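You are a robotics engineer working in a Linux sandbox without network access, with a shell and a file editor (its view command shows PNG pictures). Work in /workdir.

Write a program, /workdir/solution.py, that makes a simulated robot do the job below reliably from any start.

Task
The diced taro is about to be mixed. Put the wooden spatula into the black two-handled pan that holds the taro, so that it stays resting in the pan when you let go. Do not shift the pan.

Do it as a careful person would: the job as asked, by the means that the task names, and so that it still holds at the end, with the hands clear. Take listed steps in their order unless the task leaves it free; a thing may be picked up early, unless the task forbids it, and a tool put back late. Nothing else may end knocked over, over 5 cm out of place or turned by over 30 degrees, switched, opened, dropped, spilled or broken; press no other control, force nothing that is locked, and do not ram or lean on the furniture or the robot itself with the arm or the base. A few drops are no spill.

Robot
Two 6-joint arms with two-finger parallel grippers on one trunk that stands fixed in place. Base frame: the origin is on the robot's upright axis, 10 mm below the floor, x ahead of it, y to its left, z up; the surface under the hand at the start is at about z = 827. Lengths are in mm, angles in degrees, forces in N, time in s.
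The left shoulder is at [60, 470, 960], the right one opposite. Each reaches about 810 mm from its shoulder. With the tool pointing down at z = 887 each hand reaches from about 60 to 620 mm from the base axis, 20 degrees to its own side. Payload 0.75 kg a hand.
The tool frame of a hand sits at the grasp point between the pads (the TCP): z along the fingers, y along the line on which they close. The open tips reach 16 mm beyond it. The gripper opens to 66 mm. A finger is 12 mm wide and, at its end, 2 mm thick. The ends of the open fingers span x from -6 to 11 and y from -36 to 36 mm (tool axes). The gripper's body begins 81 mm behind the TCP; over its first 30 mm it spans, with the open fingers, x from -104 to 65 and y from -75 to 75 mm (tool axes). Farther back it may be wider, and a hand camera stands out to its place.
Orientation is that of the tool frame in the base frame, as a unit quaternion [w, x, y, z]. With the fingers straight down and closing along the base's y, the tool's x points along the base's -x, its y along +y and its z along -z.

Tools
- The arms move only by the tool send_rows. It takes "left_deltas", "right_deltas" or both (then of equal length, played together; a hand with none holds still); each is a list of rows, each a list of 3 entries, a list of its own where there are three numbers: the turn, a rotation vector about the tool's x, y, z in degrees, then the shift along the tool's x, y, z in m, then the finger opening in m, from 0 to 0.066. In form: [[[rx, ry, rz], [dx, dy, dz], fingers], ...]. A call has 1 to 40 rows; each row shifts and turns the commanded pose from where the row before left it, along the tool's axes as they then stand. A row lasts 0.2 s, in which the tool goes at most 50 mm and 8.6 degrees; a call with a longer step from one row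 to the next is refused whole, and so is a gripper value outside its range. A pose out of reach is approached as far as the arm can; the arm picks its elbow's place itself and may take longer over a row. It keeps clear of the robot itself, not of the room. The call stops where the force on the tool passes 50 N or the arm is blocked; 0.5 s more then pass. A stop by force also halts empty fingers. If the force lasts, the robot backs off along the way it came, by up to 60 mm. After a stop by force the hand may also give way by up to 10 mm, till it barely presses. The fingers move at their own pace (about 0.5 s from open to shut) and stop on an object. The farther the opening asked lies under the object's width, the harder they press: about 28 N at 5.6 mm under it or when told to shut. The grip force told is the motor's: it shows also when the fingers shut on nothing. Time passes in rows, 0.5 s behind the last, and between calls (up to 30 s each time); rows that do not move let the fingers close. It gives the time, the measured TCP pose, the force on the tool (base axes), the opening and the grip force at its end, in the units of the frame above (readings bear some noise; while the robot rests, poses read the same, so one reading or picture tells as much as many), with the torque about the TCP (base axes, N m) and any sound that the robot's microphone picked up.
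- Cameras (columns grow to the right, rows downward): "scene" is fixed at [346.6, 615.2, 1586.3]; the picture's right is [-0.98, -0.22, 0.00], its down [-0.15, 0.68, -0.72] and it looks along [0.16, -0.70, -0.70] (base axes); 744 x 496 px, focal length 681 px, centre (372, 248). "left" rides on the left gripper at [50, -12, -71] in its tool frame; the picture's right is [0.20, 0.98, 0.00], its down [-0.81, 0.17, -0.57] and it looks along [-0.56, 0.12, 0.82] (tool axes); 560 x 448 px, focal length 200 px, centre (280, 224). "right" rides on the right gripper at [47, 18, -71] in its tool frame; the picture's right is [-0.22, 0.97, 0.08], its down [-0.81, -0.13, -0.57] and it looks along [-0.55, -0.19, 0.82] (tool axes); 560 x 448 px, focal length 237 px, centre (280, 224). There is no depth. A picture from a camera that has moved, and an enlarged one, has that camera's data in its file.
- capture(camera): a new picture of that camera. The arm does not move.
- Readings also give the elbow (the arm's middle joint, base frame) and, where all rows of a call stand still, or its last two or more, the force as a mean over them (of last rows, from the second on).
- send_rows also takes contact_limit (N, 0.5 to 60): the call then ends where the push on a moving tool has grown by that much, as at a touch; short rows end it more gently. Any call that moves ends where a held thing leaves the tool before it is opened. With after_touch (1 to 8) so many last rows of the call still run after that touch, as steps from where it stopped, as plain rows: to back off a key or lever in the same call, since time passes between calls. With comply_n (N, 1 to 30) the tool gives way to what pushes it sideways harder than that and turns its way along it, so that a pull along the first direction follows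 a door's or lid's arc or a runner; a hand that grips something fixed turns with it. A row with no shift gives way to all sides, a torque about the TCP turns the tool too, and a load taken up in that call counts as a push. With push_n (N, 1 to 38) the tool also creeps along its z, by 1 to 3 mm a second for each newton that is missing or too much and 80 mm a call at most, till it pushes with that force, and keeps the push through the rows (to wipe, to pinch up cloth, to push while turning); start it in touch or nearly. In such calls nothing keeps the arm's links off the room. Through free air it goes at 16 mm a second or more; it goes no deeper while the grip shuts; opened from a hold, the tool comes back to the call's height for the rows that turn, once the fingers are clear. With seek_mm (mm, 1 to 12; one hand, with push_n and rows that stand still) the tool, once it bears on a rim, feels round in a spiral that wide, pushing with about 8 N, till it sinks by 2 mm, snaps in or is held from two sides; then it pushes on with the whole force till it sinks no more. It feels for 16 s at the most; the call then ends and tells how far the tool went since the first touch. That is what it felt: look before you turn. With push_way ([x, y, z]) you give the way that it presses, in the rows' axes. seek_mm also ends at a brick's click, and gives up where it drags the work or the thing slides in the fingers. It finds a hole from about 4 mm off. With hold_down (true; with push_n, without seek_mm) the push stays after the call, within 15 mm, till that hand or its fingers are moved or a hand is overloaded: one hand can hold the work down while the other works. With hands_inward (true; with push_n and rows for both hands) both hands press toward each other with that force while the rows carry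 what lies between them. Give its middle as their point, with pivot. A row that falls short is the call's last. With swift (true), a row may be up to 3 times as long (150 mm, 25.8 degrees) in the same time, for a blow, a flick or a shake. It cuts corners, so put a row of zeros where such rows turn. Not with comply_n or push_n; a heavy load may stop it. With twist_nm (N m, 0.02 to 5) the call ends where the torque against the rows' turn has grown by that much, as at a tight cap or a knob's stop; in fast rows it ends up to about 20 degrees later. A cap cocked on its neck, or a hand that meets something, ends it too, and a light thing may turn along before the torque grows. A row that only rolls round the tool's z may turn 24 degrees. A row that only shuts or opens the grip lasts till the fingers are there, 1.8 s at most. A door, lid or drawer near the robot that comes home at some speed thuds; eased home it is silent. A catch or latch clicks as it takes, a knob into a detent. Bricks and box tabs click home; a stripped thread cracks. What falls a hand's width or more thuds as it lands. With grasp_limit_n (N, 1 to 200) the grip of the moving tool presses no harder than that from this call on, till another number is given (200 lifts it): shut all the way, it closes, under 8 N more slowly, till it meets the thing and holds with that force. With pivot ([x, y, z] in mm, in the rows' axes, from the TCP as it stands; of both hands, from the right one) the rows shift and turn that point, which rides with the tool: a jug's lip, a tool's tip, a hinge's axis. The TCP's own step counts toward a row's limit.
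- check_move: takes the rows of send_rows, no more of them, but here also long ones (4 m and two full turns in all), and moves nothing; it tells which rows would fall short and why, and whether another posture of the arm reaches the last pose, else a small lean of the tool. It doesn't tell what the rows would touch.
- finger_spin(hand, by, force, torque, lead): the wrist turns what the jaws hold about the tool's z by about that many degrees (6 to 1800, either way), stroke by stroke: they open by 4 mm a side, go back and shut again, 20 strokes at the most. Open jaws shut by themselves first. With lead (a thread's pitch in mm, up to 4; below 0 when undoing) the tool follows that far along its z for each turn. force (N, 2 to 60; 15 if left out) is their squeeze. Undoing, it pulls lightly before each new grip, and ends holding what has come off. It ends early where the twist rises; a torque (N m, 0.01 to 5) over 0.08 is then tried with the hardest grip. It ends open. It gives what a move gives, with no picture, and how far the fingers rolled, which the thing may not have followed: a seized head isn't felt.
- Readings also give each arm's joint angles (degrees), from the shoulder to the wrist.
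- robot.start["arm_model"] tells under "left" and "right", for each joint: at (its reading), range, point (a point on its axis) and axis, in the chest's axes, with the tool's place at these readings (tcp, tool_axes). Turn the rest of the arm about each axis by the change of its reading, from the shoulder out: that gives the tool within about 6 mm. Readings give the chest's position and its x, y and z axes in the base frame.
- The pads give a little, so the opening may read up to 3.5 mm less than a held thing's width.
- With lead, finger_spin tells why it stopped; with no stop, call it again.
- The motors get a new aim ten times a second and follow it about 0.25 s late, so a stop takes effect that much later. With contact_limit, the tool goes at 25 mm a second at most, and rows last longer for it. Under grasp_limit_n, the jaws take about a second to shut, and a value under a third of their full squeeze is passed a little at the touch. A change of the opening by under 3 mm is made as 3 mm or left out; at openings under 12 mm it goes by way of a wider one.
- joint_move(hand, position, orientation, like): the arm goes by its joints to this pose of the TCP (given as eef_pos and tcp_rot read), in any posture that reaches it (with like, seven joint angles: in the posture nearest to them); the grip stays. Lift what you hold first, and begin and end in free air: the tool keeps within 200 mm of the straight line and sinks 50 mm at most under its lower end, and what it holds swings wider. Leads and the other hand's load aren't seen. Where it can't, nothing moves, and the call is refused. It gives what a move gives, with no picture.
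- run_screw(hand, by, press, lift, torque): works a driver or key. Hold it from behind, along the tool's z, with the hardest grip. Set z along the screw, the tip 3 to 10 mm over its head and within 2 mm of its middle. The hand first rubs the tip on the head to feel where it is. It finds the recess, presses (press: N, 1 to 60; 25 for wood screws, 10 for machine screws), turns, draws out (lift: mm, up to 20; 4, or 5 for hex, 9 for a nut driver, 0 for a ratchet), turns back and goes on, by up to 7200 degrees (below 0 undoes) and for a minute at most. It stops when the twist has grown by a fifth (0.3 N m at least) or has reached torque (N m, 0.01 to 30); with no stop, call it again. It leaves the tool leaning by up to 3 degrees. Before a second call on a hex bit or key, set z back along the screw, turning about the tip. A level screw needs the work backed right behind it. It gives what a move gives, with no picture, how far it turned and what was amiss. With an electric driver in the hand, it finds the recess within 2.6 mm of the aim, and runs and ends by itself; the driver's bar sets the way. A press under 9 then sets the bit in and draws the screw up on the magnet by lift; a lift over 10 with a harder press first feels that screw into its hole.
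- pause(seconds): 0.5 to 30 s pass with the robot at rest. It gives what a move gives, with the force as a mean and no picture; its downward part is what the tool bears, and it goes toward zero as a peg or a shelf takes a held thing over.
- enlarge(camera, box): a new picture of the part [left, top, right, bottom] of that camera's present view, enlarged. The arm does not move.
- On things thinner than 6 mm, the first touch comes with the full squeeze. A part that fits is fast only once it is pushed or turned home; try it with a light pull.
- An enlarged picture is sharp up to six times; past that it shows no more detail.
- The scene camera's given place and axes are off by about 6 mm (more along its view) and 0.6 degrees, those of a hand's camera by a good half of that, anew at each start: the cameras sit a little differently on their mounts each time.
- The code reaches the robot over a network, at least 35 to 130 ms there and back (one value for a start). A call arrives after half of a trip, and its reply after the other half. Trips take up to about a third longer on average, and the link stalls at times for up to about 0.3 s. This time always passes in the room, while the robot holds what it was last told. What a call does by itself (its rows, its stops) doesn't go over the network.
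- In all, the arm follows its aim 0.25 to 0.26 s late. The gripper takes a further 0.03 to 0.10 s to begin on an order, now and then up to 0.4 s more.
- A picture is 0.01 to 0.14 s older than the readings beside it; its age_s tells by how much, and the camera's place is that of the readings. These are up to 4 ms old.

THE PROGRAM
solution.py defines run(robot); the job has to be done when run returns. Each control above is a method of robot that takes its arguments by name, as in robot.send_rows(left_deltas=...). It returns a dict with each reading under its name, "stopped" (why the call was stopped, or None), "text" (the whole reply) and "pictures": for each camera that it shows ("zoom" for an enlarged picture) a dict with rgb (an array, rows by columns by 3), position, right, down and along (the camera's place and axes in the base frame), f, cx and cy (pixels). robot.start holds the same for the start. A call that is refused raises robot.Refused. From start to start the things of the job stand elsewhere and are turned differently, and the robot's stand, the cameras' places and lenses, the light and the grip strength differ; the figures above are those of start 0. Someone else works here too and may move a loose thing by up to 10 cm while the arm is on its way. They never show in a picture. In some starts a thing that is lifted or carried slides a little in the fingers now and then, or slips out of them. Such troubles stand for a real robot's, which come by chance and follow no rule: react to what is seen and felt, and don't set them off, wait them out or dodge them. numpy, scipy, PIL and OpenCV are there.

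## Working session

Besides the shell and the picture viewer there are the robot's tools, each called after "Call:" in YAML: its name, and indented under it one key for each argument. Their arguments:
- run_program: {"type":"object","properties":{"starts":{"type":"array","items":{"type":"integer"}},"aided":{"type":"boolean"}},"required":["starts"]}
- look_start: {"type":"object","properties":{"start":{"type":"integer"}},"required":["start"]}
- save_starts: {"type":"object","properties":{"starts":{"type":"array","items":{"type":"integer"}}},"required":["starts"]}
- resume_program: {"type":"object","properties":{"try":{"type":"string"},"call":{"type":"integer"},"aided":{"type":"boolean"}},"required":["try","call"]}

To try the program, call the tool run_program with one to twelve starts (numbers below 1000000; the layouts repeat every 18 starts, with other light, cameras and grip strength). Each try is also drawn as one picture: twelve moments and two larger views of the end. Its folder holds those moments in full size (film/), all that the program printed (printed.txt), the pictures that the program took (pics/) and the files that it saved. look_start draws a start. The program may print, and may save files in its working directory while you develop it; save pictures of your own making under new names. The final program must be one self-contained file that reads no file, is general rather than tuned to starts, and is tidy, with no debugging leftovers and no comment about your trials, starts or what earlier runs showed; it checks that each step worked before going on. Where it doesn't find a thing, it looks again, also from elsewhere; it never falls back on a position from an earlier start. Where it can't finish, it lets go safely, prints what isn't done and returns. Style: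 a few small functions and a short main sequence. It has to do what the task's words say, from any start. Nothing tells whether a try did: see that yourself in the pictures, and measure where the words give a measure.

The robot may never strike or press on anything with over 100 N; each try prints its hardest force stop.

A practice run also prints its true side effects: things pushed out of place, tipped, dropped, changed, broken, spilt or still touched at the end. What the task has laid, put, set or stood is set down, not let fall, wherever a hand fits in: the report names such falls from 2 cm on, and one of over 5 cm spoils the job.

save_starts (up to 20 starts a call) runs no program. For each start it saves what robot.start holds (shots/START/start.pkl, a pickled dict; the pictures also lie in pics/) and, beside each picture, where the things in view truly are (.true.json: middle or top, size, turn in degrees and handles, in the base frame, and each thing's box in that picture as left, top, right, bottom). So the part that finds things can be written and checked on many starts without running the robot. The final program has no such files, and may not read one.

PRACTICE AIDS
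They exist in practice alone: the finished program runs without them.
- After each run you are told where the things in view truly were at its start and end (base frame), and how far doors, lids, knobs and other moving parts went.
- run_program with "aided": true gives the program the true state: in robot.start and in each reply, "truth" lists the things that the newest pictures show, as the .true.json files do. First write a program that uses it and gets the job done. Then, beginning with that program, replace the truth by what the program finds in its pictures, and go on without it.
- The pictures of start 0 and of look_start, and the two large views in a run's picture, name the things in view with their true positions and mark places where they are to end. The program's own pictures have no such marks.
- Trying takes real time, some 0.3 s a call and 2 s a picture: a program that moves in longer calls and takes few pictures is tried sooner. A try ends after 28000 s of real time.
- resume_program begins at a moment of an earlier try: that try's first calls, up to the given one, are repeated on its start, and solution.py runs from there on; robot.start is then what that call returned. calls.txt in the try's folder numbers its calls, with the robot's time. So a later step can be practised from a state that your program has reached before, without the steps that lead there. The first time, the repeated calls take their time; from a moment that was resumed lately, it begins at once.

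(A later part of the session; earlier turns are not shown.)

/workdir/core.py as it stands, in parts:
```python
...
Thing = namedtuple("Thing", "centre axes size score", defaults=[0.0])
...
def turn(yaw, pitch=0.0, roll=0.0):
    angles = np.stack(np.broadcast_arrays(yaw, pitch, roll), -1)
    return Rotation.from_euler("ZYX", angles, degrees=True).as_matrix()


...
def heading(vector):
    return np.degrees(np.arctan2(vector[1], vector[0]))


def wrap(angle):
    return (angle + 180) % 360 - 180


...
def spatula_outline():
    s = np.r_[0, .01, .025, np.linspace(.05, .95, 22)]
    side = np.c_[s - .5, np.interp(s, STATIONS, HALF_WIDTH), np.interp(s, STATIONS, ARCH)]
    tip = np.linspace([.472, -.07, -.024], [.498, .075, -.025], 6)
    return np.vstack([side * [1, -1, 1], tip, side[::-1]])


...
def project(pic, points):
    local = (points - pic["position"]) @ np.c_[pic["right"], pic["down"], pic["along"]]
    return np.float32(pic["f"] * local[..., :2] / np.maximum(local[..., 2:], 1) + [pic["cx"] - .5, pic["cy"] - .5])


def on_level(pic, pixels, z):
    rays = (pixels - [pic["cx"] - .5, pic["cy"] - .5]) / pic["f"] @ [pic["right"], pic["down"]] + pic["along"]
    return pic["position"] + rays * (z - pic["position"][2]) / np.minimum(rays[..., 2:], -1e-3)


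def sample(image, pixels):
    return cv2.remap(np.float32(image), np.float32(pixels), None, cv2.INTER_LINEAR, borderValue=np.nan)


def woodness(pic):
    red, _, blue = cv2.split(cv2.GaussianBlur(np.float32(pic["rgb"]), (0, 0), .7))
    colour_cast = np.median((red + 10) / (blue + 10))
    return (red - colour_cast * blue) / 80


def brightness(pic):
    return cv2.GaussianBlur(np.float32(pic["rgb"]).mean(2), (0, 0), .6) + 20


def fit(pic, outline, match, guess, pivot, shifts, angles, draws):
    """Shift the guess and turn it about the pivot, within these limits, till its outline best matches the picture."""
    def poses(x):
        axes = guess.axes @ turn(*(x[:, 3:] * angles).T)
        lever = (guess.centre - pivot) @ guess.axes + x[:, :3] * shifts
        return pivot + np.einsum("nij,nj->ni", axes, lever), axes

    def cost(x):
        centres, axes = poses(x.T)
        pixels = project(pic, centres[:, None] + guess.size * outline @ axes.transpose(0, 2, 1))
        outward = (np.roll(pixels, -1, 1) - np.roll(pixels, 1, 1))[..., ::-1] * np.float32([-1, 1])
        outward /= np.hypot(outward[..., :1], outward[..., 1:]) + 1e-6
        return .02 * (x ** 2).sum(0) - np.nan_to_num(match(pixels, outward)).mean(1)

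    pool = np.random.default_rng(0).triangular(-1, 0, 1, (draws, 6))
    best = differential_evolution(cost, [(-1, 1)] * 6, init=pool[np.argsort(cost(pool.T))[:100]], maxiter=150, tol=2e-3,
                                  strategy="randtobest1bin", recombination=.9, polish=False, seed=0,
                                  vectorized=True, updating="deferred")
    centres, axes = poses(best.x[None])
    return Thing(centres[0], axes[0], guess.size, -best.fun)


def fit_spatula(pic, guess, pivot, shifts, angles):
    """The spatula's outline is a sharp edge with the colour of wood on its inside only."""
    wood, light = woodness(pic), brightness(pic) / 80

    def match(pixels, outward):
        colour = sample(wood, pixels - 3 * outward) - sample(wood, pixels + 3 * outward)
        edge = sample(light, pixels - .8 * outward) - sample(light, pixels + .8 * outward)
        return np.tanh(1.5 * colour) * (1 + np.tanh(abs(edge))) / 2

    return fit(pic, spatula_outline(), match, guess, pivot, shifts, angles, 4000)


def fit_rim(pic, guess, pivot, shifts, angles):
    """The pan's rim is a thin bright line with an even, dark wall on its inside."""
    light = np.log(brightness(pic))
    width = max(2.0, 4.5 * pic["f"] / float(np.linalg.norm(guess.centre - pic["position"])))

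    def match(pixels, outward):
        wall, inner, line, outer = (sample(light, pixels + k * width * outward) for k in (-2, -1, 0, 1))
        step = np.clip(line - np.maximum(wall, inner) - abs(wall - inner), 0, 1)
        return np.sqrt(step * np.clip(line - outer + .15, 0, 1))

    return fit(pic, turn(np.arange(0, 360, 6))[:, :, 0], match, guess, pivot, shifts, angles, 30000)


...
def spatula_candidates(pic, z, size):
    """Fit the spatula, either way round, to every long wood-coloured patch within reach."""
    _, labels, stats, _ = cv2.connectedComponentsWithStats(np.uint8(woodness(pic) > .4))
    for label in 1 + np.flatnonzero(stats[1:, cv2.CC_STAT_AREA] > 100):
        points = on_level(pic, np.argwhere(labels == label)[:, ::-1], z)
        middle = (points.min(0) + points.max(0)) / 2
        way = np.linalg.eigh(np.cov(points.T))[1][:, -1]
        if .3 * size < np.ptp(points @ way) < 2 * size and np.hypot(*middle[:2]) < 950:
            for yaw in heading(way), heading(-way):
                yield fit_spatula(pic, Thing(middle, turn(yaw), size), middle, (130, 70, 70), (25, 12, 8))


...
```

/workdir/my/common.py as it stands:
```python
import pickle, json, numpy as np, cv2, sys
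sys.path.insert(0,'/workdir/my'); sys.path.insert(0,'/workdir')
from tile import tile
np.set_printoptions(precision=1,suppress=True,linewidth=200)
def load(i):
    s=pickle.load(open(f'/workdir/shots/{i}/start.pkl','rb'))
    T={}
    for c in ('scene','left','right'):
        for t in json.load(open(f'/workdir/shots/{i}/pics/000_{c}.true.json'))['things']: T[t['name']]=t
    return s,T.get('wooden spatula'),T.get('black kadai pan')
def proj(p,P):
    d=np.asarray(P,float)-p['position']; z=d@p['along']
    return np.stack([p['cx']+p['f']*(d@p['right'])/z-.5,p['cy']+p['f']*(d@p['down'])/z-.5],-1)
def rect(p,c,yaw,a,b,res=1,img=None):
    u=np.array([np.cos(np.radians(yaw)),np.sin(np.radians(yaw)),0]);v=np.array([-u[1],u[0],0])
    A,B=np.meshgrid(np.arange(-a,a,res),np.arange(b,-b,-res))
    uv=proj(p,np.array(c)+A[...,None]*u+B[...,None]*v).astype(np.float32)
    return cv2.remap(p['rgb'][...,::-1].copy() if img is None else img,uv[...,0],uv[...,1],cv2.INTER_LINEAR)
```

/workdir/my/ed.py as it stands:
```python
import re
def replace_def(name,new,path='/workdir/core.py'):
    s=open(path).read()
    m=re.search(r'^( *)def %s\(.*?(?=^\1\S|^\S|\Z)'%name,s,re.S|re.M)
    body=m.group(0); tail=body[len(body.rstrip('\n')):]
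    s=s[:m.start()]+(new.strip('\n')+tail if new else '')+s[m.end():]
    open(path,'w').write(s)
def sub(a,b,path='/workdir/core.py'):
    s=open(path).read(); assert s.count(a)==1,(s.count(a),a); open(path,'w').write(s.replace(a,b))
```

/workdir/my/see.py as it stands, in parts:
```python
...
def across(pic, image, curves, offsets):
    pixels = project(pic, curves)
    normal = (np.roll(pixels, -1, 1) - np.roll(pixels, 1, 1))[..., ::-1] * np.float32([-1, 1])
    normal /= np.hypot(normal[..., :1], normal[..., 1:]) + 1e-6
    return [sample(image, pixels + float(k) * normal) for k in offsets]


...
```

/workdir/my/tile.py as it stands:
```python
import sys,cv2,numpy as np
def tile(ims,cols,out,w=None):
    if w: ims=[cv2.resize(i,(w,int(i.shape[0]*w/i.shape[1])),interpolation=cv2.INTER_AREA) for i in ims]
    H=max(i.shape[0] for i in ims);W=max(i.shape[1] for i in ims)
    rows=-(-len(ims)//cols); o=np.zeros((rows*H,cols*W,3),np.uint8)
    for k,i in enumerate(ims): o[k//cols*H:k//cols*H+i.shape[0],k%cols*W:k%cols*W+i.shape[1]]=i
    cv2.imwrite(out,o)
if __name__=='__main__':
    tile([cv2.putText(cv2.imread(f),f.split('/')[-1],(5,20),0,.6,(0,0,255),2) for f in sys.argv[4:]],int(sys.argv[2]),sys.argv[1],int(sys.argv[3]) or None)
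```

View /tmp/a.png

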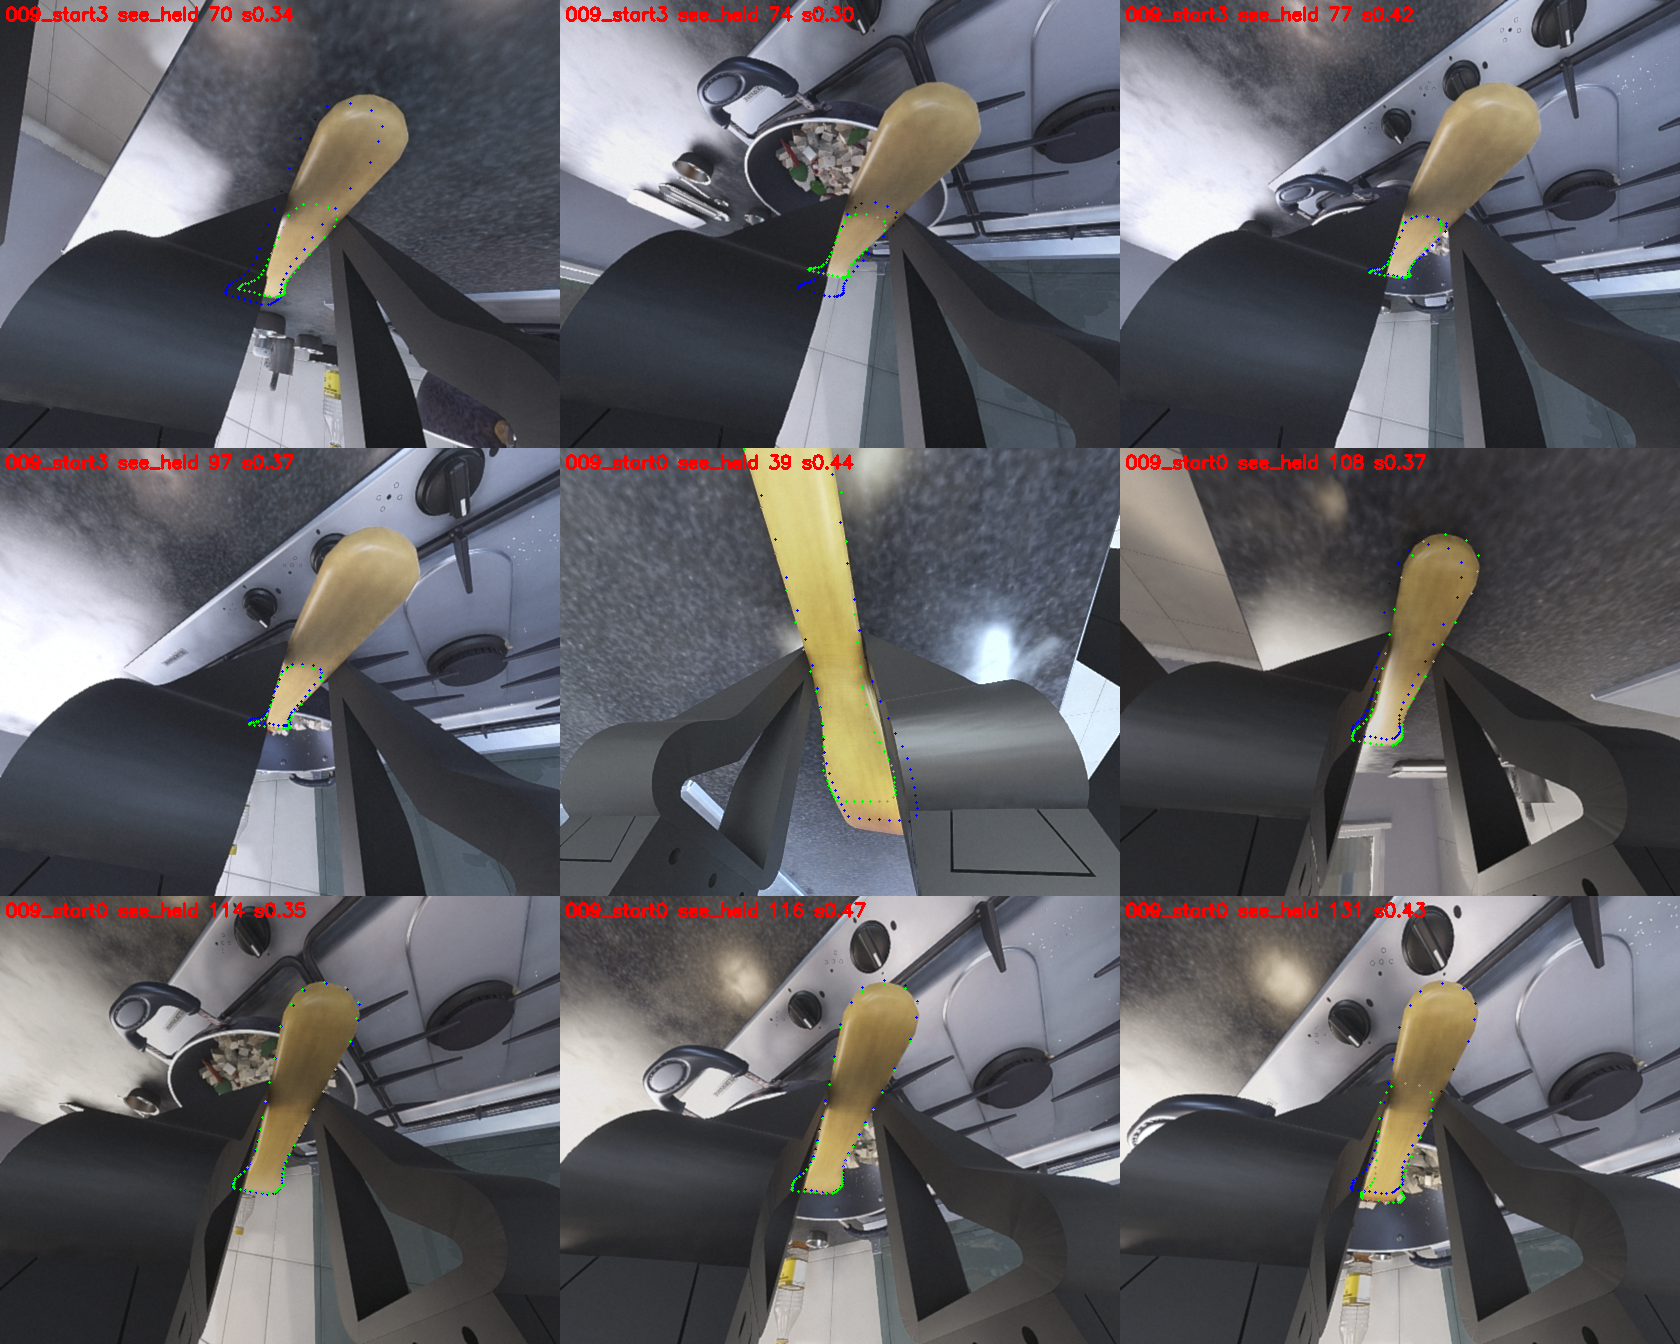

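```bash
cd /workdir && awk '$1>17 && $1<71' runs/009_start3/log.txt | grep '^ *[0-9.]* *\. ' | cut -c1-175; grep -n "39\.9" runs/009_start3/log.txt | cut -c150-500; cat runs/009_start3/printed.txt
```

```text
  17.8    . l 1 [290.4 117.5 864.9] F [-5.1  9.8  1.7] w 66.1 j [ 10 120  -7  25  13] S[363  23 820] y-51.0 t0 f812.0 P[638 189 887] y-86.0 t0  
  19.2    . l 2 [298.5 103.2 858.6] F [-6.3  9.6  3.3] w 66.1 j [ 13 117  -7  23  13] S[363  23 820] y-51.0 t0 f812.0 P[638 189 887] y-86.0 t0  
  20.0    . l 1 [299.5 102.2 856.6] F [-5.7  8.5  4.1] w 66.1 j [ 14 117  -7  23  13] S[363  23 820] y-51.0 t0 f812.0 P[638 189 887] y-86.0 t0  
  20.8    . l 1 [299.8 101.7 856.5] F [-4.4  6.3  4.8] w 66.1 j [ 14 117  -7  23  13] S[363  23 820] y-51.0 t0 f812.0 P[638 189 887] y-86.0 t0  
  21.7    . l 1 [300.2 101.2 854.1] F [-2.5  4.1  3.1] w 66.1 j [ 14 117  -7  22  13] S[363  23 820] y-51.0 t0 f812.0 P[638 189 887] y-86.0 t0  
  22.5    . l 1 [300.5 100.7 853.3] F [-2.2  2.6  5.9] w 66.1 j [ 14 117  -8  22  13] S[363  23 820] y-51.0 t0 f812.0 P[638 189 887] y-86.0 t0  
  23.3    . l 1 [301.3 100.1 852.1] F [ 0.1 -0.6  5.7] w 66.1 j [ 14 117  -8  22  13] S[363  23 820] y-51.0 t0 f812.0 P[638 189 887] y-86.0 t0  
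  24.1    . l 1 [301.7  99.6 849.9] F [ 0.9 -1.9  6.1] w 66.1 j [ 15 117  -8  21  14] S[363  23 820] y-51.0 t0 f812.0 P[638 189 887] y-86.0 t0  
  24.9    . l 1 [302.1  99.  848.8] F [ 0.1 -1.8  6.1] w 66.1 j [ 15 117  -8  21  14] S[363  23 820] y-51.0 t0 f812.0 P[638 189 887] y-86.0 t0  
  25.7    . l 1 [302.4  99.3 847.2] F [ 0.2 -2.9  6.2] w 66.1 j [ 15 117  -8  21  14] S[363  23 820] y-51.0 t0 f812.0 P[638 189 887] y-86.0 t0  
  26.5    . l 1 [302.2  99.3 845. ] F [ 1.9 -3.   5.7] w 66.1 j [ 15 117  -8  20  14] S[363  23 820] y-51.0 t0 f812.0 P[638 189 887] y-86.0 t0  
  27.3    . l 1 [302.1  99.7 843.3] F [ 1.3 -1.6  6.8] w 66.1 j [ 16 118  -8  20  14] S[363  23 820] y-51.0 t0 f812.0 P[638 189 887] y-86.0 t0  
  28.1    . l 1 [302.1  99.8 841.5] F [ 1.5 -0.7  5.7] w 66.1 j [ 16 118  -8  20  14] S[363  23 820] y-51.0 t0 f812.0 P[638 189 887] y-86.0 t0  
  28.9    . l 1 [302.1  99.6 839.7] F [ 1.3 -2.2  6.8] w 66.1 j [ 16 118  -8  19  14] S[363  23 820] y-51.0 t0 f812.0 P[638 189 887] y-86.0 t0  
  29.7    . l 1 [302.   99.9 836.8] F [ 2.1 -1.6  6.6] w 66.1 j [ 17 118  -9  19  15] S[363  23 820] y-51.0 t0 f812.0 P[638 189 887] y-86.0 t0  
  30.5    . l 1 [302.2  99.7 834.8] F [-0.7 -0.3  4.9] w 66.1 j [ 17 118  -9  19  15] S[363  23 820] y-51.0 t0 f812.0 P[638 189 887] y-86.0 t0  
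  31.3    . l 1 [302.2  99.4 832.9] F [ 0.3 -1.1  6.8] w 66.1 j [ 17 118  -9  18  15] S[363  23 820] y-51.0 t0 f812.0 P[638 189 887] y-86.0 t0  
  32.1    . l 1 [302.3  99.4 831.4] F [ 2.2 -3.5  7. ] w 66.1 j [ 17 118  -9  18  15] S[363  23 820] y-51.0 t0 f812.0 P[638 189 887] y-86.0 t0  
  32.9    . l 1 [302.3  99.4 829.9] F [-0.9 -2.   9.5] w 66.1 j [ 17 118  -9  18  15] S[363  23 820] y-51.0 t0 f812.0 P[638 189 887] y-86.0 t0  
  33.7    . l 1 [302.6  99.3 830. ] F [-2.8  3.3 14.5] w 65.7 j [ 18 118 -10  17  16] S[363  23 820] y-51.0 t0 f812.0 P[638 189 887] y-86.0 t0  
  34.5    . l 1 [302.8  99.2 830. ] F [-4.6  6.2 17.4] w 65.7 j [ 18 118 -10  17  16] S[363  23 820] y-51.0 t0 f812.0 P[638 189 887] y-86.0 t0  
  35.6    . l 2 [310.4 104.6 829.9] F [ 1.5  8.5 19.1] w 28.9 j [ 18 118 -10  17  15] S[370  28 820] y-54.0 t0 f812.0 P[638 189 887] y-86.0 t0  
  36.5    . l 1 [310.4 104.5 829.8] F [ 1.   8.9 22.9] w 28.9 j [ 18 118 -10  17  16] S[370  28 820] y-54.0 t0 f812.0 P[638 189 887] y-86.0 t0  
  37.6    . l 2 [309.6 102.2 829.9] F [-2.6 10.6 16. ] w 21.7 j [ 18 118 -10  16  16] S[369  24 820] y-53.0 t0 f812.0 P[638 189 887] y-86.0 t0  
  39.9    . l 5 [300.3 106.6 850.2] F [ 1.  -2.   2.2] w 0.0 j [ 14 117  -7  24  13] S[359  30 820] y-52.0 t0 f812.0 P[638 189 887] y-86.0 t0 stopped in row 5 (left hand): the
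  41.9    . l 7 [ 285.   128.9 1057.6] F [ 1.6 -0.6 -7.7] w 0.0 j [-5 99 -3 63  8] S[359  30 820] y-52.0 t0 f812.0 P[638 189 887] y-86.0 t0  
  43.7    . l 6 [ 180.9  268.7 1133.4] F [ 1.8 -1.1 -6.8] w 66.1 j [-22  98   0 103  13] S[359  30 820] y-52.0 t0 f812.0 P[638 189 887] y-86.0 t0  
  45.6    . l 5 [ 254.4  183.3 1015.3] F [-0.9 -1.1  5.6] w 66.1 j [-17 121  -2  50   6] S[359  30 820] y-52.0 t0 f812.0 P[638 189 887] y-86.0 t0  
  46.8    . l 3 [274.7 157.7 943.3] F [1.3 0.8 5. ] w 66.1 j [ -5 123  -4  37   8] S[359  30 820] y-52.0 t0 f812.0 P[638 189 887] y-86.0 t0  
  48.2    . l 2 [282.2 136.6 891. ] F [-1.2  4.4  4.3] w 66.1 j [  3 123  -5  28   9] S[359  30 820] y-52.0 t0 f812.0 P[638 189 887] y-86.0 t0  
  49.4    . l 1 [287.2 127.4 867. ] F [-6.4 11.   2.7] w 66.1 j [  8 122  -5  24  10] S[359  30 820] y-52.0 t0 f812.0 P[638 189 887] y-86.0 t0  
  50.8    . l 2 [296.6 113.2 857.8] F [-7.7  9.4  2.6] w 66.1 j [ 12 120  -5  22   9] S[359  30 820] y-52.0 t0 f812.0 P[638 189 887] y-86.0 t0  
  51.6    . l 1 [296.9 112.3 855.9] F [-6.9 10.1  3.2] w 66.1 j [ 12 120  -5  22   9] S[359  30 820] y-52.0 t0 f812.0 P[638 189 887] y-86.0 t0  
  52.4    . l 1 [297.5 111.4 855.6] F [-3.   6.2  3.7] w 66.1 j [ 12 120  -5  22   9] S[359  30 820] y-52.0 t0 f812.0 P[638 189 887] y-86.0 t0  
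  53.2    . l 1 [298.  110.4 853.7] F [-2.6  3.5  4.8] w 66.1 j [ 13 120  -5  21  10] S[359  30 820] y-52.0 t0 f812.0 P[638 189 887] y-86.0 t0  
  54.0    . l 1 [298.6 110.  852.7] F [-1.2  1.2  4.8] w 66.1 j [ 13 120  -5  21  10] S[359  30 820] y-52.0 t0 f812.0 P[638 189 887] y-86.0 t0  
  54.8    . l 1 [298.8 109.8 850.8] F [0.1 1.  5.5] w 66.1 j [ 13 120  -5  20  10] S[359  30 820] y-52.0 t0 f812.0 P[638 189 887] y-86.0 t0  
  55.6    . l 1 [299.1 109.2 850.3] F [-0.2 -1.8  6.1] w 66.1 j [ 13 120  -5  20  10] S[359  30 820] y-52.0 t0 f812.0 P[638 189 887] y-86.0 t0  
  56.4    . l 1 [299.6 108.6 848.1] F [ 1.6 -2.3  6.3] w 66.1 j [ 14 120  -5  20  10] S[359  30 820] y-52.0 t0 f812.0 P[638 189 887] y-86.0 t0  
  57.1    . l 1 [299.4 108.5 845.9] F [ 0.8 -3.2  6.4] w 66.1 j [ 14 120  -5  19  10] S[359  30 820] y-52.0 t0 f812.0 P[638 189 887] y-86.0 t0  
  57.9    . l 1 [299.4 108.7 843.1] F [ 1.3 -1.   5.2] w 66.1 j [ 14 120  -6  19  10] S[359  30 820] y-52.0 t0 f812.0 P[638 189 887] y-86.0 t0  
  58.7    . l 1 [299.6 108.4 841.7] F [ 1.6 -2.4  5.8] w 66.1 j [ 15 120  -6  19  10] S[359  30 820] y-52.0 t0 f812.0 P[638 189 887] y-86.0 t0  
  59.5    . l 1 [299.4 109.  840.2] F [ 1.4 -1.6  6.5] w 66.1 j [ 15 120  -6  18  11] S[359  30 820] y-52.0 t0 f812.0 P[638 189 887] y-86.0 t0  
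  60.3    . l 1 [299.7 108.9 838.4] F [ 1.8 -1.9  6.6] w 66.1 j [ 15 120  -6  18  11] S[359  30 820] y-52.0 t0 f812.0 P[638 189 887] y-86.0 t0  
  61.1    . l 1 [299.6 108.8 835.8] F [ 0.4 -3.3  6. ] w 66.1 j [ 15 120  -6  17  11] S[359  30 820] y-52.0 t0 f812.0 P[638 189 887] y-86.0 t0  
  61.9    . l 1 [299.3 109.2 834. ] F [ 1.6 -2.5  6.9] w 66.1 j [ 16 120  -6  17  11] S[359  30 820] y-52.0 t0 f812.0 P[638 189 887] y-86.0 t0  
  62.7    . l 1 [299.6 109.2 830.9] F [ 0.8 -1.5  6. ] w 66.1 j [ 16 120  -6  17  11] S[359  30 820] y-52.0 t0 f812.0 P[638 189 887] y-86.0 t0  
  63.5    . l 1 [299.7 109.  830.2] F [-0.2  0.8 11.9] w 66.1 j [ 16 120  -7  16  11] S[359  30 820] y-52.0 t0 f812.0 P[638 189 887] y-86.0 t0  
  64.3    . l 1 [299.9 109.  830.2] F [-2.7  3.5 15.4] w 66.1 j [ 16 120  -7  16  12] S[359  30 820] y-52.0 t0 f812.0 P[638 189 887] y-86.0 t0  
  65.1    . l 1 [300.  108.9 830.2] F [-4.5  5.  20.1] w 66.1 j [ 16 120  -7  16  12] S[359  30 820] y-52.0 t0 f812.0 P[638 189 887] y-86.0 t0  
  66.3    . l 2 [312.2 118.1 830. ] F [ 1.7 15.7 18.5] w 32.3 j [ 16 120  -7  16  11] S[369  37 820] y-57.0 t0 f812.0 P[638 189 887] y-86.0 t0  
  67.1    . l 1 [312.2 118.  830. ] F [ 1.9 14.4 21. ] w 32.3 j [ 16 120  -7  16  11] S[369  37 820] y-57.0 t0 f812.0 P[638 189 887] y-86.0 t0  
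  68.3    . l 2 [309.8 113.6 829.8] F [ 4.   8.4 16.1] w 21.3 j [ 16 120  -7  15  11] S[370  33 821] y-54.0 t1 f812.0 P[638 189 887] y-86.0 t0  
  69.9    . l 5 [296.6 114.9 850.8] F [ -0.2   0.5 -10.7] w 21.3 j [ 13 119  -4  23   9] S[356  38 832] y-53.0 t5 f812.0 P[638 189 887] y-86.0 t0  
ped in row 5 (left hand): the held thing left the tool; the commanded pose is now the measured one 

0  
Setback: the spatula slipped out of the fingers
```

```bash
cd /workdir && for s in 0 23; do grep -v '^ *[0-9.]* *\. ' runs/009_start$s/log.txt | grep -v 'fit_spatula' | cut -c1-220; cat runs/009_start$s/printed.txt; done
```

```text
   2.2    fit_rim <[688.6 136.1 929.2] ypr[ 0.  -0.1 -0.5] L122 s0.69>
   2.2    fit_rim <[654.9  87.1 802.7] ypr[-0.   0.3 -0.4] L122 s0.09>
   2.2    fit_rim <[1155.2 -617.9  882.3] ypr[ 0.  -0.3  0.2] L122 s0.03>
   6.2    fit_rim <[672.4 141.3 932.2] ypr[-0.6  4.5 -5.2] L122 s0.67>
   7.9    fit_rim <[677.2 155.4 941.1] ypr[ 2.1  4.5 -5.2] L118 s0.62>
   7.9 measure_pan -> (<[684.9 164.2 939.6] ypr[179.   0.   0.] L118 s0.00>, left, -41.00, rv[-5.4  4.3  0. ]) | S[ 409 -100  835] y93.0 t0 f826.0 P[684 141 902] y-84.0 t0 cpu1.8
  11.3 find_spatula -> <[411.8 -95.  843.4] ypr[93.3  0.   0. ] L278 s0.53> | S[ 409 -100  835] y93.0 t0 f826.0 P[684 141 902] y-84.0 t0 cpu0.2
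  11.3 plan_relay -> ((right, 0.38, 0, 0), <[ 388.8 -140.   843.4] ypr[-80.   0.   0.] L278 s0.00>, 85) | S[ 409 -100  835] y93.0 t0 f826.0 P[684 141 902] y-84.0 t0 cpu0.3
  18.2 approach -> <[412.5 -97.8 836. ] ypr[86.6 -0.4  0.2] L278 s0.60> | S[ 409 -100  835] y93.0 t0 f826.0 P[684 141 902] y-84.0 t0 cpu1.0
  38.6 see_held -> <[-60.1  -6.8  21.5] ypr[-175.4   -8.3  177.1] L278 s0.00> | S[ 407 -105  846] y93.0 t6 f831.0 P[684 141 902] y-84.0 t0 cpu0.1
  38.6 pick_up -> <[-60.1  -6.8  21.5] ypr[-175.4   -8.3  177.1] L278 s0.00> | S[ 407 -105  846] y93.0 t6 f831.0 P[684 141 902] y-84.0 t0 cpu1.2
  72.8 relay -> None | S[ 393 -142  835] y-74.0 t0 f826.0 P[684 141 902] y-84.0 t0 cpu1.2
  79.4 find_spatula -> <[ 394.8 -134.3  843.4] ypr[-73.6   0.    0. ] L278 s0.53> | S[ 393 -142  835] y-74.0 t0 f826.0 P[684 141 902] y-84.0 t0 cpu0.2
  87.7 approach -> <[ 403.  -115.6  840. ] ypr[-68.6   1.   -0.3] L278 s0.46> | S[ 393 -142  835] y-74.0 t0 f826.0 P[684 141 902] y-84.0 t0 cpu0.8
 108.1 see_held -> <[-76.8   2.3  42.5] ypr[-179.6  -24.1  179.7] L278 s0.00> | S[ 390 -133  840] y-74.0 t1 f830.0 P[684 141 902] y-84.0 t0 cpu0.1
 108.1 pick_up -> <[-76.8   2.3  42.5] ypr[-179.6  -24.1  179.7] L278 s0.00> | S[ 390 -133  840] y-74.0 t1 f830.0 P[684 141 902] y-84.0 t0 cpu1.0
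 113.7 see_held -> <[-76.4   2.7  43.3] ypr[-179.9  -24.3  178.9] L278 s0.00> | S[ 641  191 1033] y-44.0 t5 f1019.0 P[684 141 902] y-84.0 t0 cpu0.1
 115.5 see_held -> <[-77.4   2.4  42.5] ypr[-179.6  -23.9  176.8] L278 s0.00> | S[636 191 964] y-45.0 t17 f913.0 P[684 141 902] y-84.0 t0 cpu0.1
 131.1 see_held -> <[-109.6    9.    51.4] ypr[ 176.3  -23.9 -178.1] L278 s0.00> | S[636 188 921] y-46.0 t13 f880.0 P[684 141 902] y-84.0 t0 cpu0.1
 134.6 lay_in_pan -> None | S[636 188 921] y-46.0 t14 f878.0 P[684 141 902] y-84.0 t0 cpu0.4
 137.7 lies_in_pan -> True | S[636 188 921] y-46.0 t14 f878.0 P[684 141 902] y-84.0 t0 cpu0.0
   2.2    fit_rim <[670.6 132.8 956.1] ypr[-0.  -0.7 -0.9] L122 s0.72>
   2.2    fit_rim <[ 348.6 -143.6 1033.5] ypr[ 0.  -0.2 -0. ] L122 s0.09>
   2.2    fit_rim <[ 106.3 -508.   820.9] ypr[ 0.  -0.   0.2] L122 s0.05>
   5.9    fit_rim <[659.2 105.2 973.1] ypr[-3.1 -3.7 -4.8] L122 s0.66>
   8.5    fit_rim <[673.6 116.5 968.3] ypr[-1.  -4.1 -4.1] L128 s0.54>
   8.5 measure_pan -> (<[663.  126.6 953.8] ypr[173.   0.   0.] L125 s0.00>, left, -47.00, rv[-4.2 -4.   0. ]) | S[ 336 -138  839] y146.0 t5 f827.0 P[658 124 908] y-89.0 t0 cpu1.8
  11.7 find_spatula -> <[ 344.5 -137.5  852. ] ypr[146.5   0.    0. ] L293 s0.79> | S[ 336 -138  839] y146.0 t5 f827.0 P[658 124 908] y-89.0 t0 cpu0.2
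  11.7 plan_relay -> ((right, 0.38, 0, 180), <[ 351.3 -100.   852. ] ypr[-80.   0.   0.] L293 s0.00>, 85) | S[ 336 -138  839] y146.0 t5 f827.0 P[658 124 908] y-89.0 t0 cpu0.3
  20.1 approach -> <[ 342.9 -141.7  832.8] ypr[146.9   2.4  -1.3] L293 s0.52> | S[ 336 -138  839] y146.0 t5 f827.0 P[658 124 908] y-89.0 t0 cpu1.0
  41.4 see_held -> <[33.1  3.6 12.8] ypr[  0.4  -2.3 178.6] L293 s0.00> | S[ 333 -142  857] y146.0 t2 f847.0 P[658 124 908] y-89.0 t0 cpu0.1
  41.4 pick_up -> <[33.1  3.6 12.8] ypr[  0.4  -2.3 178.6] L293 s0.00> | S[ 333 -142  857] y146.0 t2 f847.0 P[658 124 908] y-89.0 t0 cpu1.1
  74.0 relay -> None | S[ 350 -101  840] y-80.0 t0 f831.0 P[658 124 908] y-89.0 t0 cpu1.2
  78.1 find_spatula -> <[ 358.3 -100.6  852. ] ypr[-82.1   0.    0. ] L293 s0.80> | S[ 350 -101  840] y-80.0 t0 f831.0 P[658 124 908] y-89.0 t0 cpu0.2
  84.3 approach -> <[ 352.6 -112.4  846. ] ypr[-79.4   3.3  -3.5] L293 s0.45> | S[ 350 -101  840] y-80.0 t0 f831.0 P[658 124 908] y-89.0 t0 cpu0.8
 102.3 see_held -> <[-79.    3.9  37.3] ypr[ 178.3  -19.2 -176.9] L293 s0.00> | S[351 -95 848] y-78.0 t2 f835.0 P[658 124 908] y-89.0 t0 cpu0.1
 102.3 pick_up -> <[-79.    3.9  37.3] ypr[ 178.3  -19.2 -176.9] L293 s0.00> | S[351 -95 848] y-78.0 t2 f835.0 P[658 124 908] y-89.0 t0 cpu1.0
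 106.8 see_held -> <[-100.7   10.2   53.1] ypr[ 175.   -23.7 -170.8] L293 s0.00> | S[ 610  189 1048] y-44.0 t3 f1036.0 P[658 124 908] y-89.0 t0 cpu0.1
 108.1 see_held -> <[-99.4   9.5  54. ] ypr[ 175.   -24.6 -167.1] L293 s0.00> | S[ 600  201 1001] y-46.0 t14 f958.0 P[658 124 908] y-89.0 t0 cpu0.1
 120.0 see_held -> <[-114.4    9.4   51.9] ypr[ 175.6  -20.7 -173.8] L293 s0.00> | S[599 201 935] y-46.0 t15 f894.0 P[658 124 908] y-89.0 t0 cpu0.1
 123.2 lay_in_pan -> None | S[608 191 929] y-47.0 t15 f885.0 P[658 124 908] y-89.0 t0 cpu0.3
 126.0 lies_in_pan -> True | S[608 191 929] y-47.0 t15 f885.0 P[658 124 908] y-89.0 t0 cpu0.0
```

```bash
cd /workdir/my && cat > t6.py <<'EOF'
from common import *
import core
def chroma(pic):
    r,g,b=cv2.split(cv2.GaussianBlur(np.float32(pic["rgb"]),(0,0),.7))
    c=np.median((r+10)/(b+10))
    return (r-c*b)/(r+c*b+40)
ims=[]
for d in ('009_start3','009_start0','009_start23'):
    last=None
    for name,caller,pic,guess,args,res,truth,clock in pickle.load(open(f'/workdir/runs/{d}/fits.pkl','rb')):
        if caller in('see_held','approach') and clock!=last and d!='009_start3':
            last=clock
            m=cv2.applyColorMap(np.uint8(np.clip(chroma(pic)/.5,0,1)*255),cv2.COLORMAP_JET)
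            ims.append(np.hstack([pic['rgb'][...,::-1],m]))
tile(ims,3,'/tmp/a.png',620)
EOF
python3 t6.py
```

```text
(no output)
```

View /tmp/a.png

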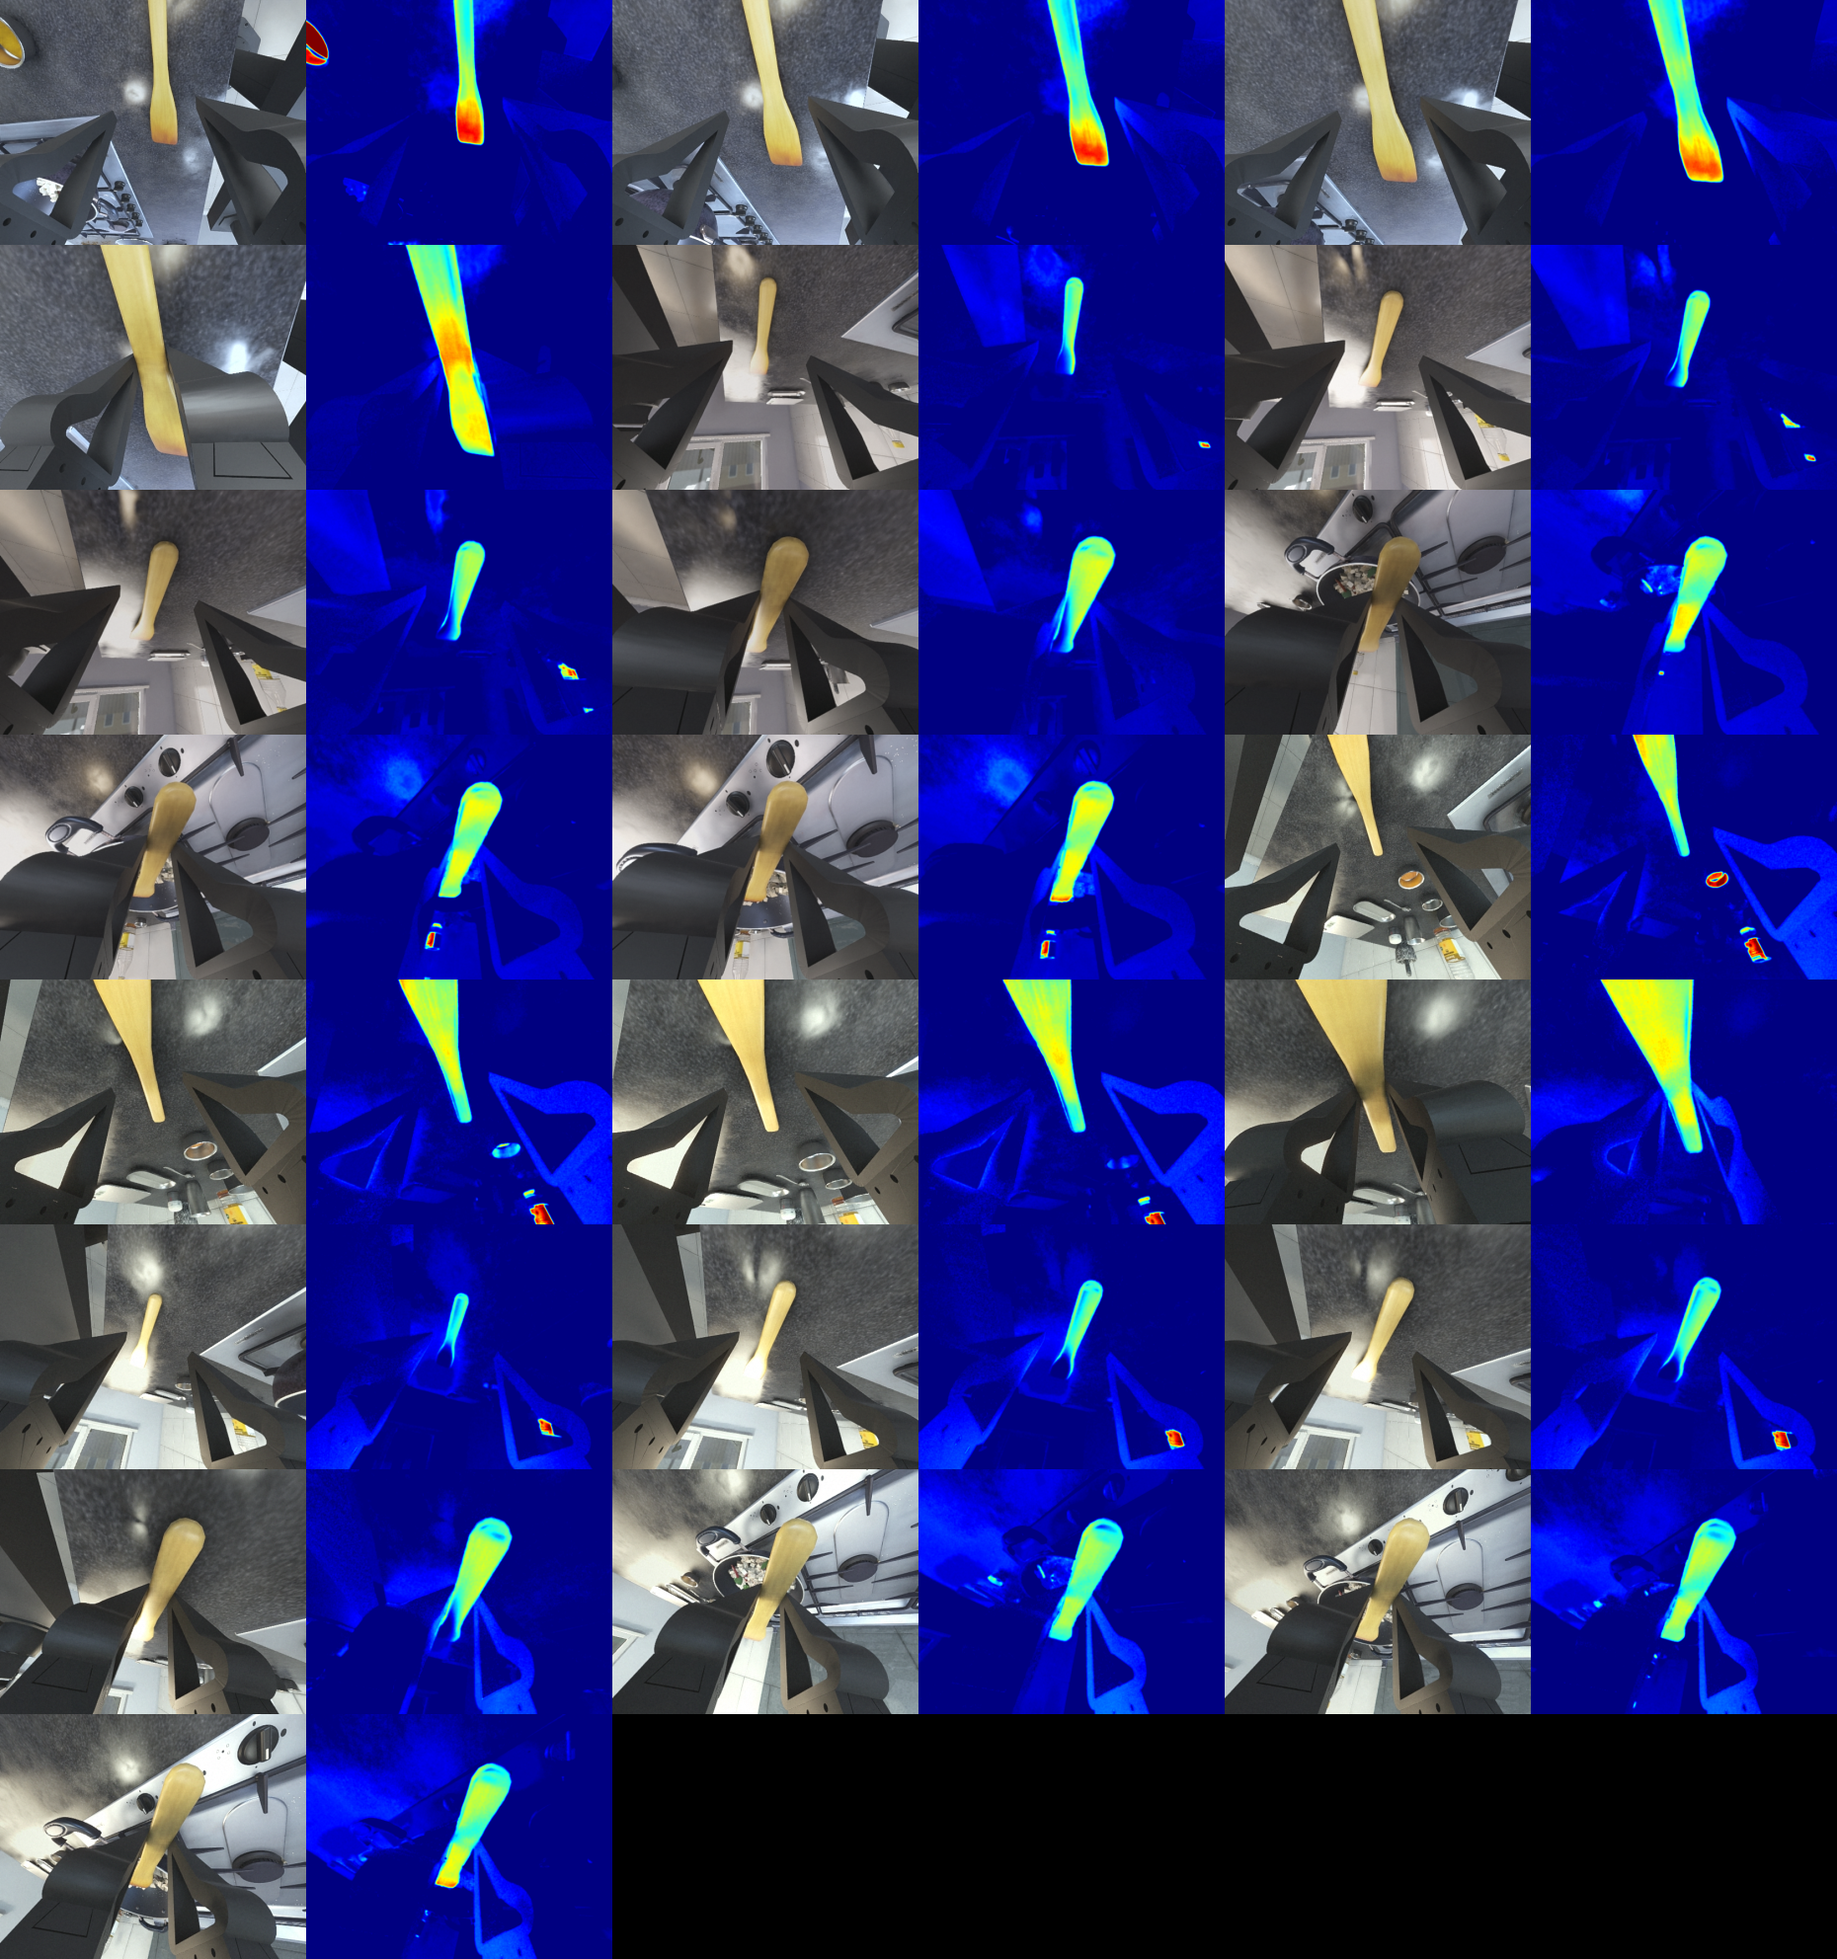

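```bash
cd /workdir/my && cp ../core.py core_v1.py && cat > e1.py <<'EOF'
from ed import *
replace_def('woodness','''
def woodness(pic):
    """From 0 for grey to 1 for the yellow of wood, in the light as in the shade."""
    red, _, blue = cv2.split(cv2.GaussianBlur(np.float32(pic["rgb"]), (0, 0), .7))
    blue *= np.median((red + 10) / (blue + 10))
    return np.tanh(np.maximum(red - blue, 0) / (red + blue + 40) / .2)
''')
replace_def('fit','''
def fit(pic, outline, match, guess, pivot, shifts, angles, draws):
    """Shift the guess and turn it about the pivot, within these limits, till its outline best matches the picture."""
    def poses(x):
        axes = guess.axes @ turn(*(x[:, 3:] * angles).T)
        lever = (guess.centre - pivot) @ guess.axes + x[:, :3] * shifts
        return pivot + np.einsum("nij,nj->ni", axes, lever), axes

    def cost(x):
        centres, axes = poses(x.T)
        points = centres[:, None] + guess.size * outline @ axes.transpose(0, 2, 1)
        pixels = project(pic, points)
        outward = (np.roll(pixels, -1, 1) - np.roll(pixels, 1, 1))[..., ::-1] * np.float32([-1, 1])
        step = np.maximum(2, 4.5 * pic["f"] / np.linalg.norm(points - pic["position"], axis=2, keepdims=True))
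        outward *= step / (np.hypot(outward[..., :1], outward[..., 1:]) + 1e-6)
        return .02 * (x ** 2).sum(0) - np.nan_to_num(match(lambda image, k: sample(image, pixels + k * outward))).mean(1)

    pool = np.random.default_rng(0).triangular(-1, 0, 1, (draws, 6))
    best = differential_evolution(cost, [(-1, 1)] * 6, init=pool[np.argsort(cost(pool.T))[:100]], maxiter=150, tol=2e-3,
                                  strategy="randtobest1bin", recombination=.9, polish=False, seed=0,
                                  vectorized=True, updating="deferred")
    centres, axes = poses(best.x[None])
    return Thing(centres[0], axes[0], guess.size, -best.fun)
''')
replace_def('fit_spatula','''
def fit_spatula(pic, guess, pivot, shifts, angles):
    """The spatula's outline is a sharp edge with the colour of wood on its inside only."""
    wood, light = woodness(pic), np.log(brightness(pic))

    def match(across):
        sharp = np.tanh(2 * abs(across(light, -.3) - across(light, .3)) + across(wood, -.3) - across(wood, .3))
        return (across(wood, -1) - across(wood, 1)) * (1 + sharp) / 2

    return fit(pic, spatula_outline(), match, guess, pivot, shifts, angles, 4000)
''')
replace_def('fit_rim','''
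def fit_rim(pic, guess, pivot, shifts, angles):
    """The pan's rim is a thin bright line with an even, dark wall on its inside."""
    light = np.log(brightness(pic))

    def match(across):
        wall, inner, line, outer = (across(light, k) for k in (-2, -1, 0, 1))
        step = np.clip(line - np.maximum(wall, inner) - abs(wall - inner), 0, 1)
        return np.sqrt(step * np.clip(line - outer + .15, 0, 1))

    return fit(pic, turn(np.arange(0, 360, 6))[:, :, 0], match, guess, pivot, shifts, angles, 30000)
''')
sub("woodness(pic) > .4","woodness(pic) > .5")
EOF
python3 e1.py; cat > t7.py <<'EOF'
from common import *
import importlib
from multiprocessing import Pool
mod=importlib.import_module(sys.argv[1]); cam=sys.argv[2]
def one(i):
    s,S,P=load(i); pic=s['pictures'][cam]
    c=sorted(mod.spatula_candidates(pic,S['centre'][2]+8,max(S['size'])),key=lambda t:-t.score)
    if not c: return i,None
    b=c[0]; e=mod.on_level(pic,mod.project(pic,b.centre),S['centre'][2])-S['centre']
    dy=mod.wrap(mod.heading(b.axes[:,0])-S['yaw'])
    other=[t.score for t in c if abs(mod.wrap(mod.heading(t.axes[:,0])-S['yaw']))>30 or np.linalg.norm(t.centre-b.centre)>120]
    return i,(e[0],e[1],dy,b.score,max(other+[0]),np.linalg.norm(b.centre-pic['position'])-np.linalg.norm(np.array(S['centre'])-pic['position']),len(c))
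with Pool(8) as p: R=p.map(one,range(80))
print('none',[i for i,r in R if r is None])
A=np.array([(i,*r) for i,r in R if r]); np.set_printoptions(precision=2)
print('min',A.min(0),'\nmax',A.max(0),'\nmean',A.mean(0),'\nsd',A.std(0))
print(A[np.argsort(A[:,4]-A[:,5])[:8]])
EOF
nproc; export OMP_NUM_THREADS=1 OPENBLAS_NUM_THREADS=1; time python3 t7.py core_v1 scene; time python3 t7.py core scene
```

```text
2
none []
min [  0.   -24.59 -26.59  -4.07   0.53   0.23 -24.54   2.  ] 
max [79.   21.7  15.49  1.38  0.86  0.48 17.92 16.  ] 
mean [39.5  -1.28 -2.75 -0.34  0.77  0.36 -6.34  4.45] 
sd [23.09  9.71 10.16  1.06  0.07  0.04  8.91  2.88]
[[  8.    -5.37 -26.59   0.76   0.61   0.43 -12.34  10.  ]
 [  3.     1.52   7.93  -0.61   0.54   0.32   1.05   2.  ]
 [  2.     5.03  -1.76  -3.14   0.7    0.46 -17.84   6.  ]
 [ 56.    -4.85  -3.39  -3.13   0.71   0.46 -21.47   4.  ]
 [ 45.     1.43  -0.66   1.05   0.64   0.39  -5.21   6.  ]
 [ 59.    -8.47   7.66  -1.28   0.6    0.33  -2.78   2.  ]
 [ 20.    -8.37  -6.04  -4.07   0.72   0.44 -22.41   4.  ]
 [  0.     3.63  -3.09   0.36   0.53   0.23   0.17   2.  ]]
none []
min [  0.   -24.85 -27.45 -11.95   0.39   0.19 -93.68   2.  ] 
max [79.   21.6  17.84  6.11  0.82  0.38 -0.23 14.  ] 
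mean [ 39.5   -1.36  -2.93  -0.58   0.65   0.3  -42.8    3.2 ] 
sd [23.09  9.41 10.82  2.88  0.07  0.04 21.64  1.96]
[[  3.    -3.99  17.84 -11.95   0.48   0.3  -50.19   2.  ]
 [ 46.    -0.65   4.71  -0.69   0.39   0.19 -22.77   2.  ]
 [ 45.     1.99  -3.05   0.8    0.56   0.33 -16.89   6.  ]
 [ 23.    -5.39 -11.74   5.3    0.61   0.37 -47.38   2.  ]
 [ 74.    -9.96  -7.94  -0.99   0.59   0.35 -15.05   4.  ]
 [ 59.    -8.1    8.43  -1.51   0.53   0.28  -8.86   2.  ]
 [  2.     5.25  -2.69  -5.07   0.54   0.28 -50.02   4.  ]
 [ 36.   -20.26 -12.03  -1.73   0.52   0.27 -29.64   2.  ]]
real	0m21.131s
user	0m39.131s
sys	0m2.339s

real	0m18.335s
user	0m33.937s
sys	0m1.569s
```

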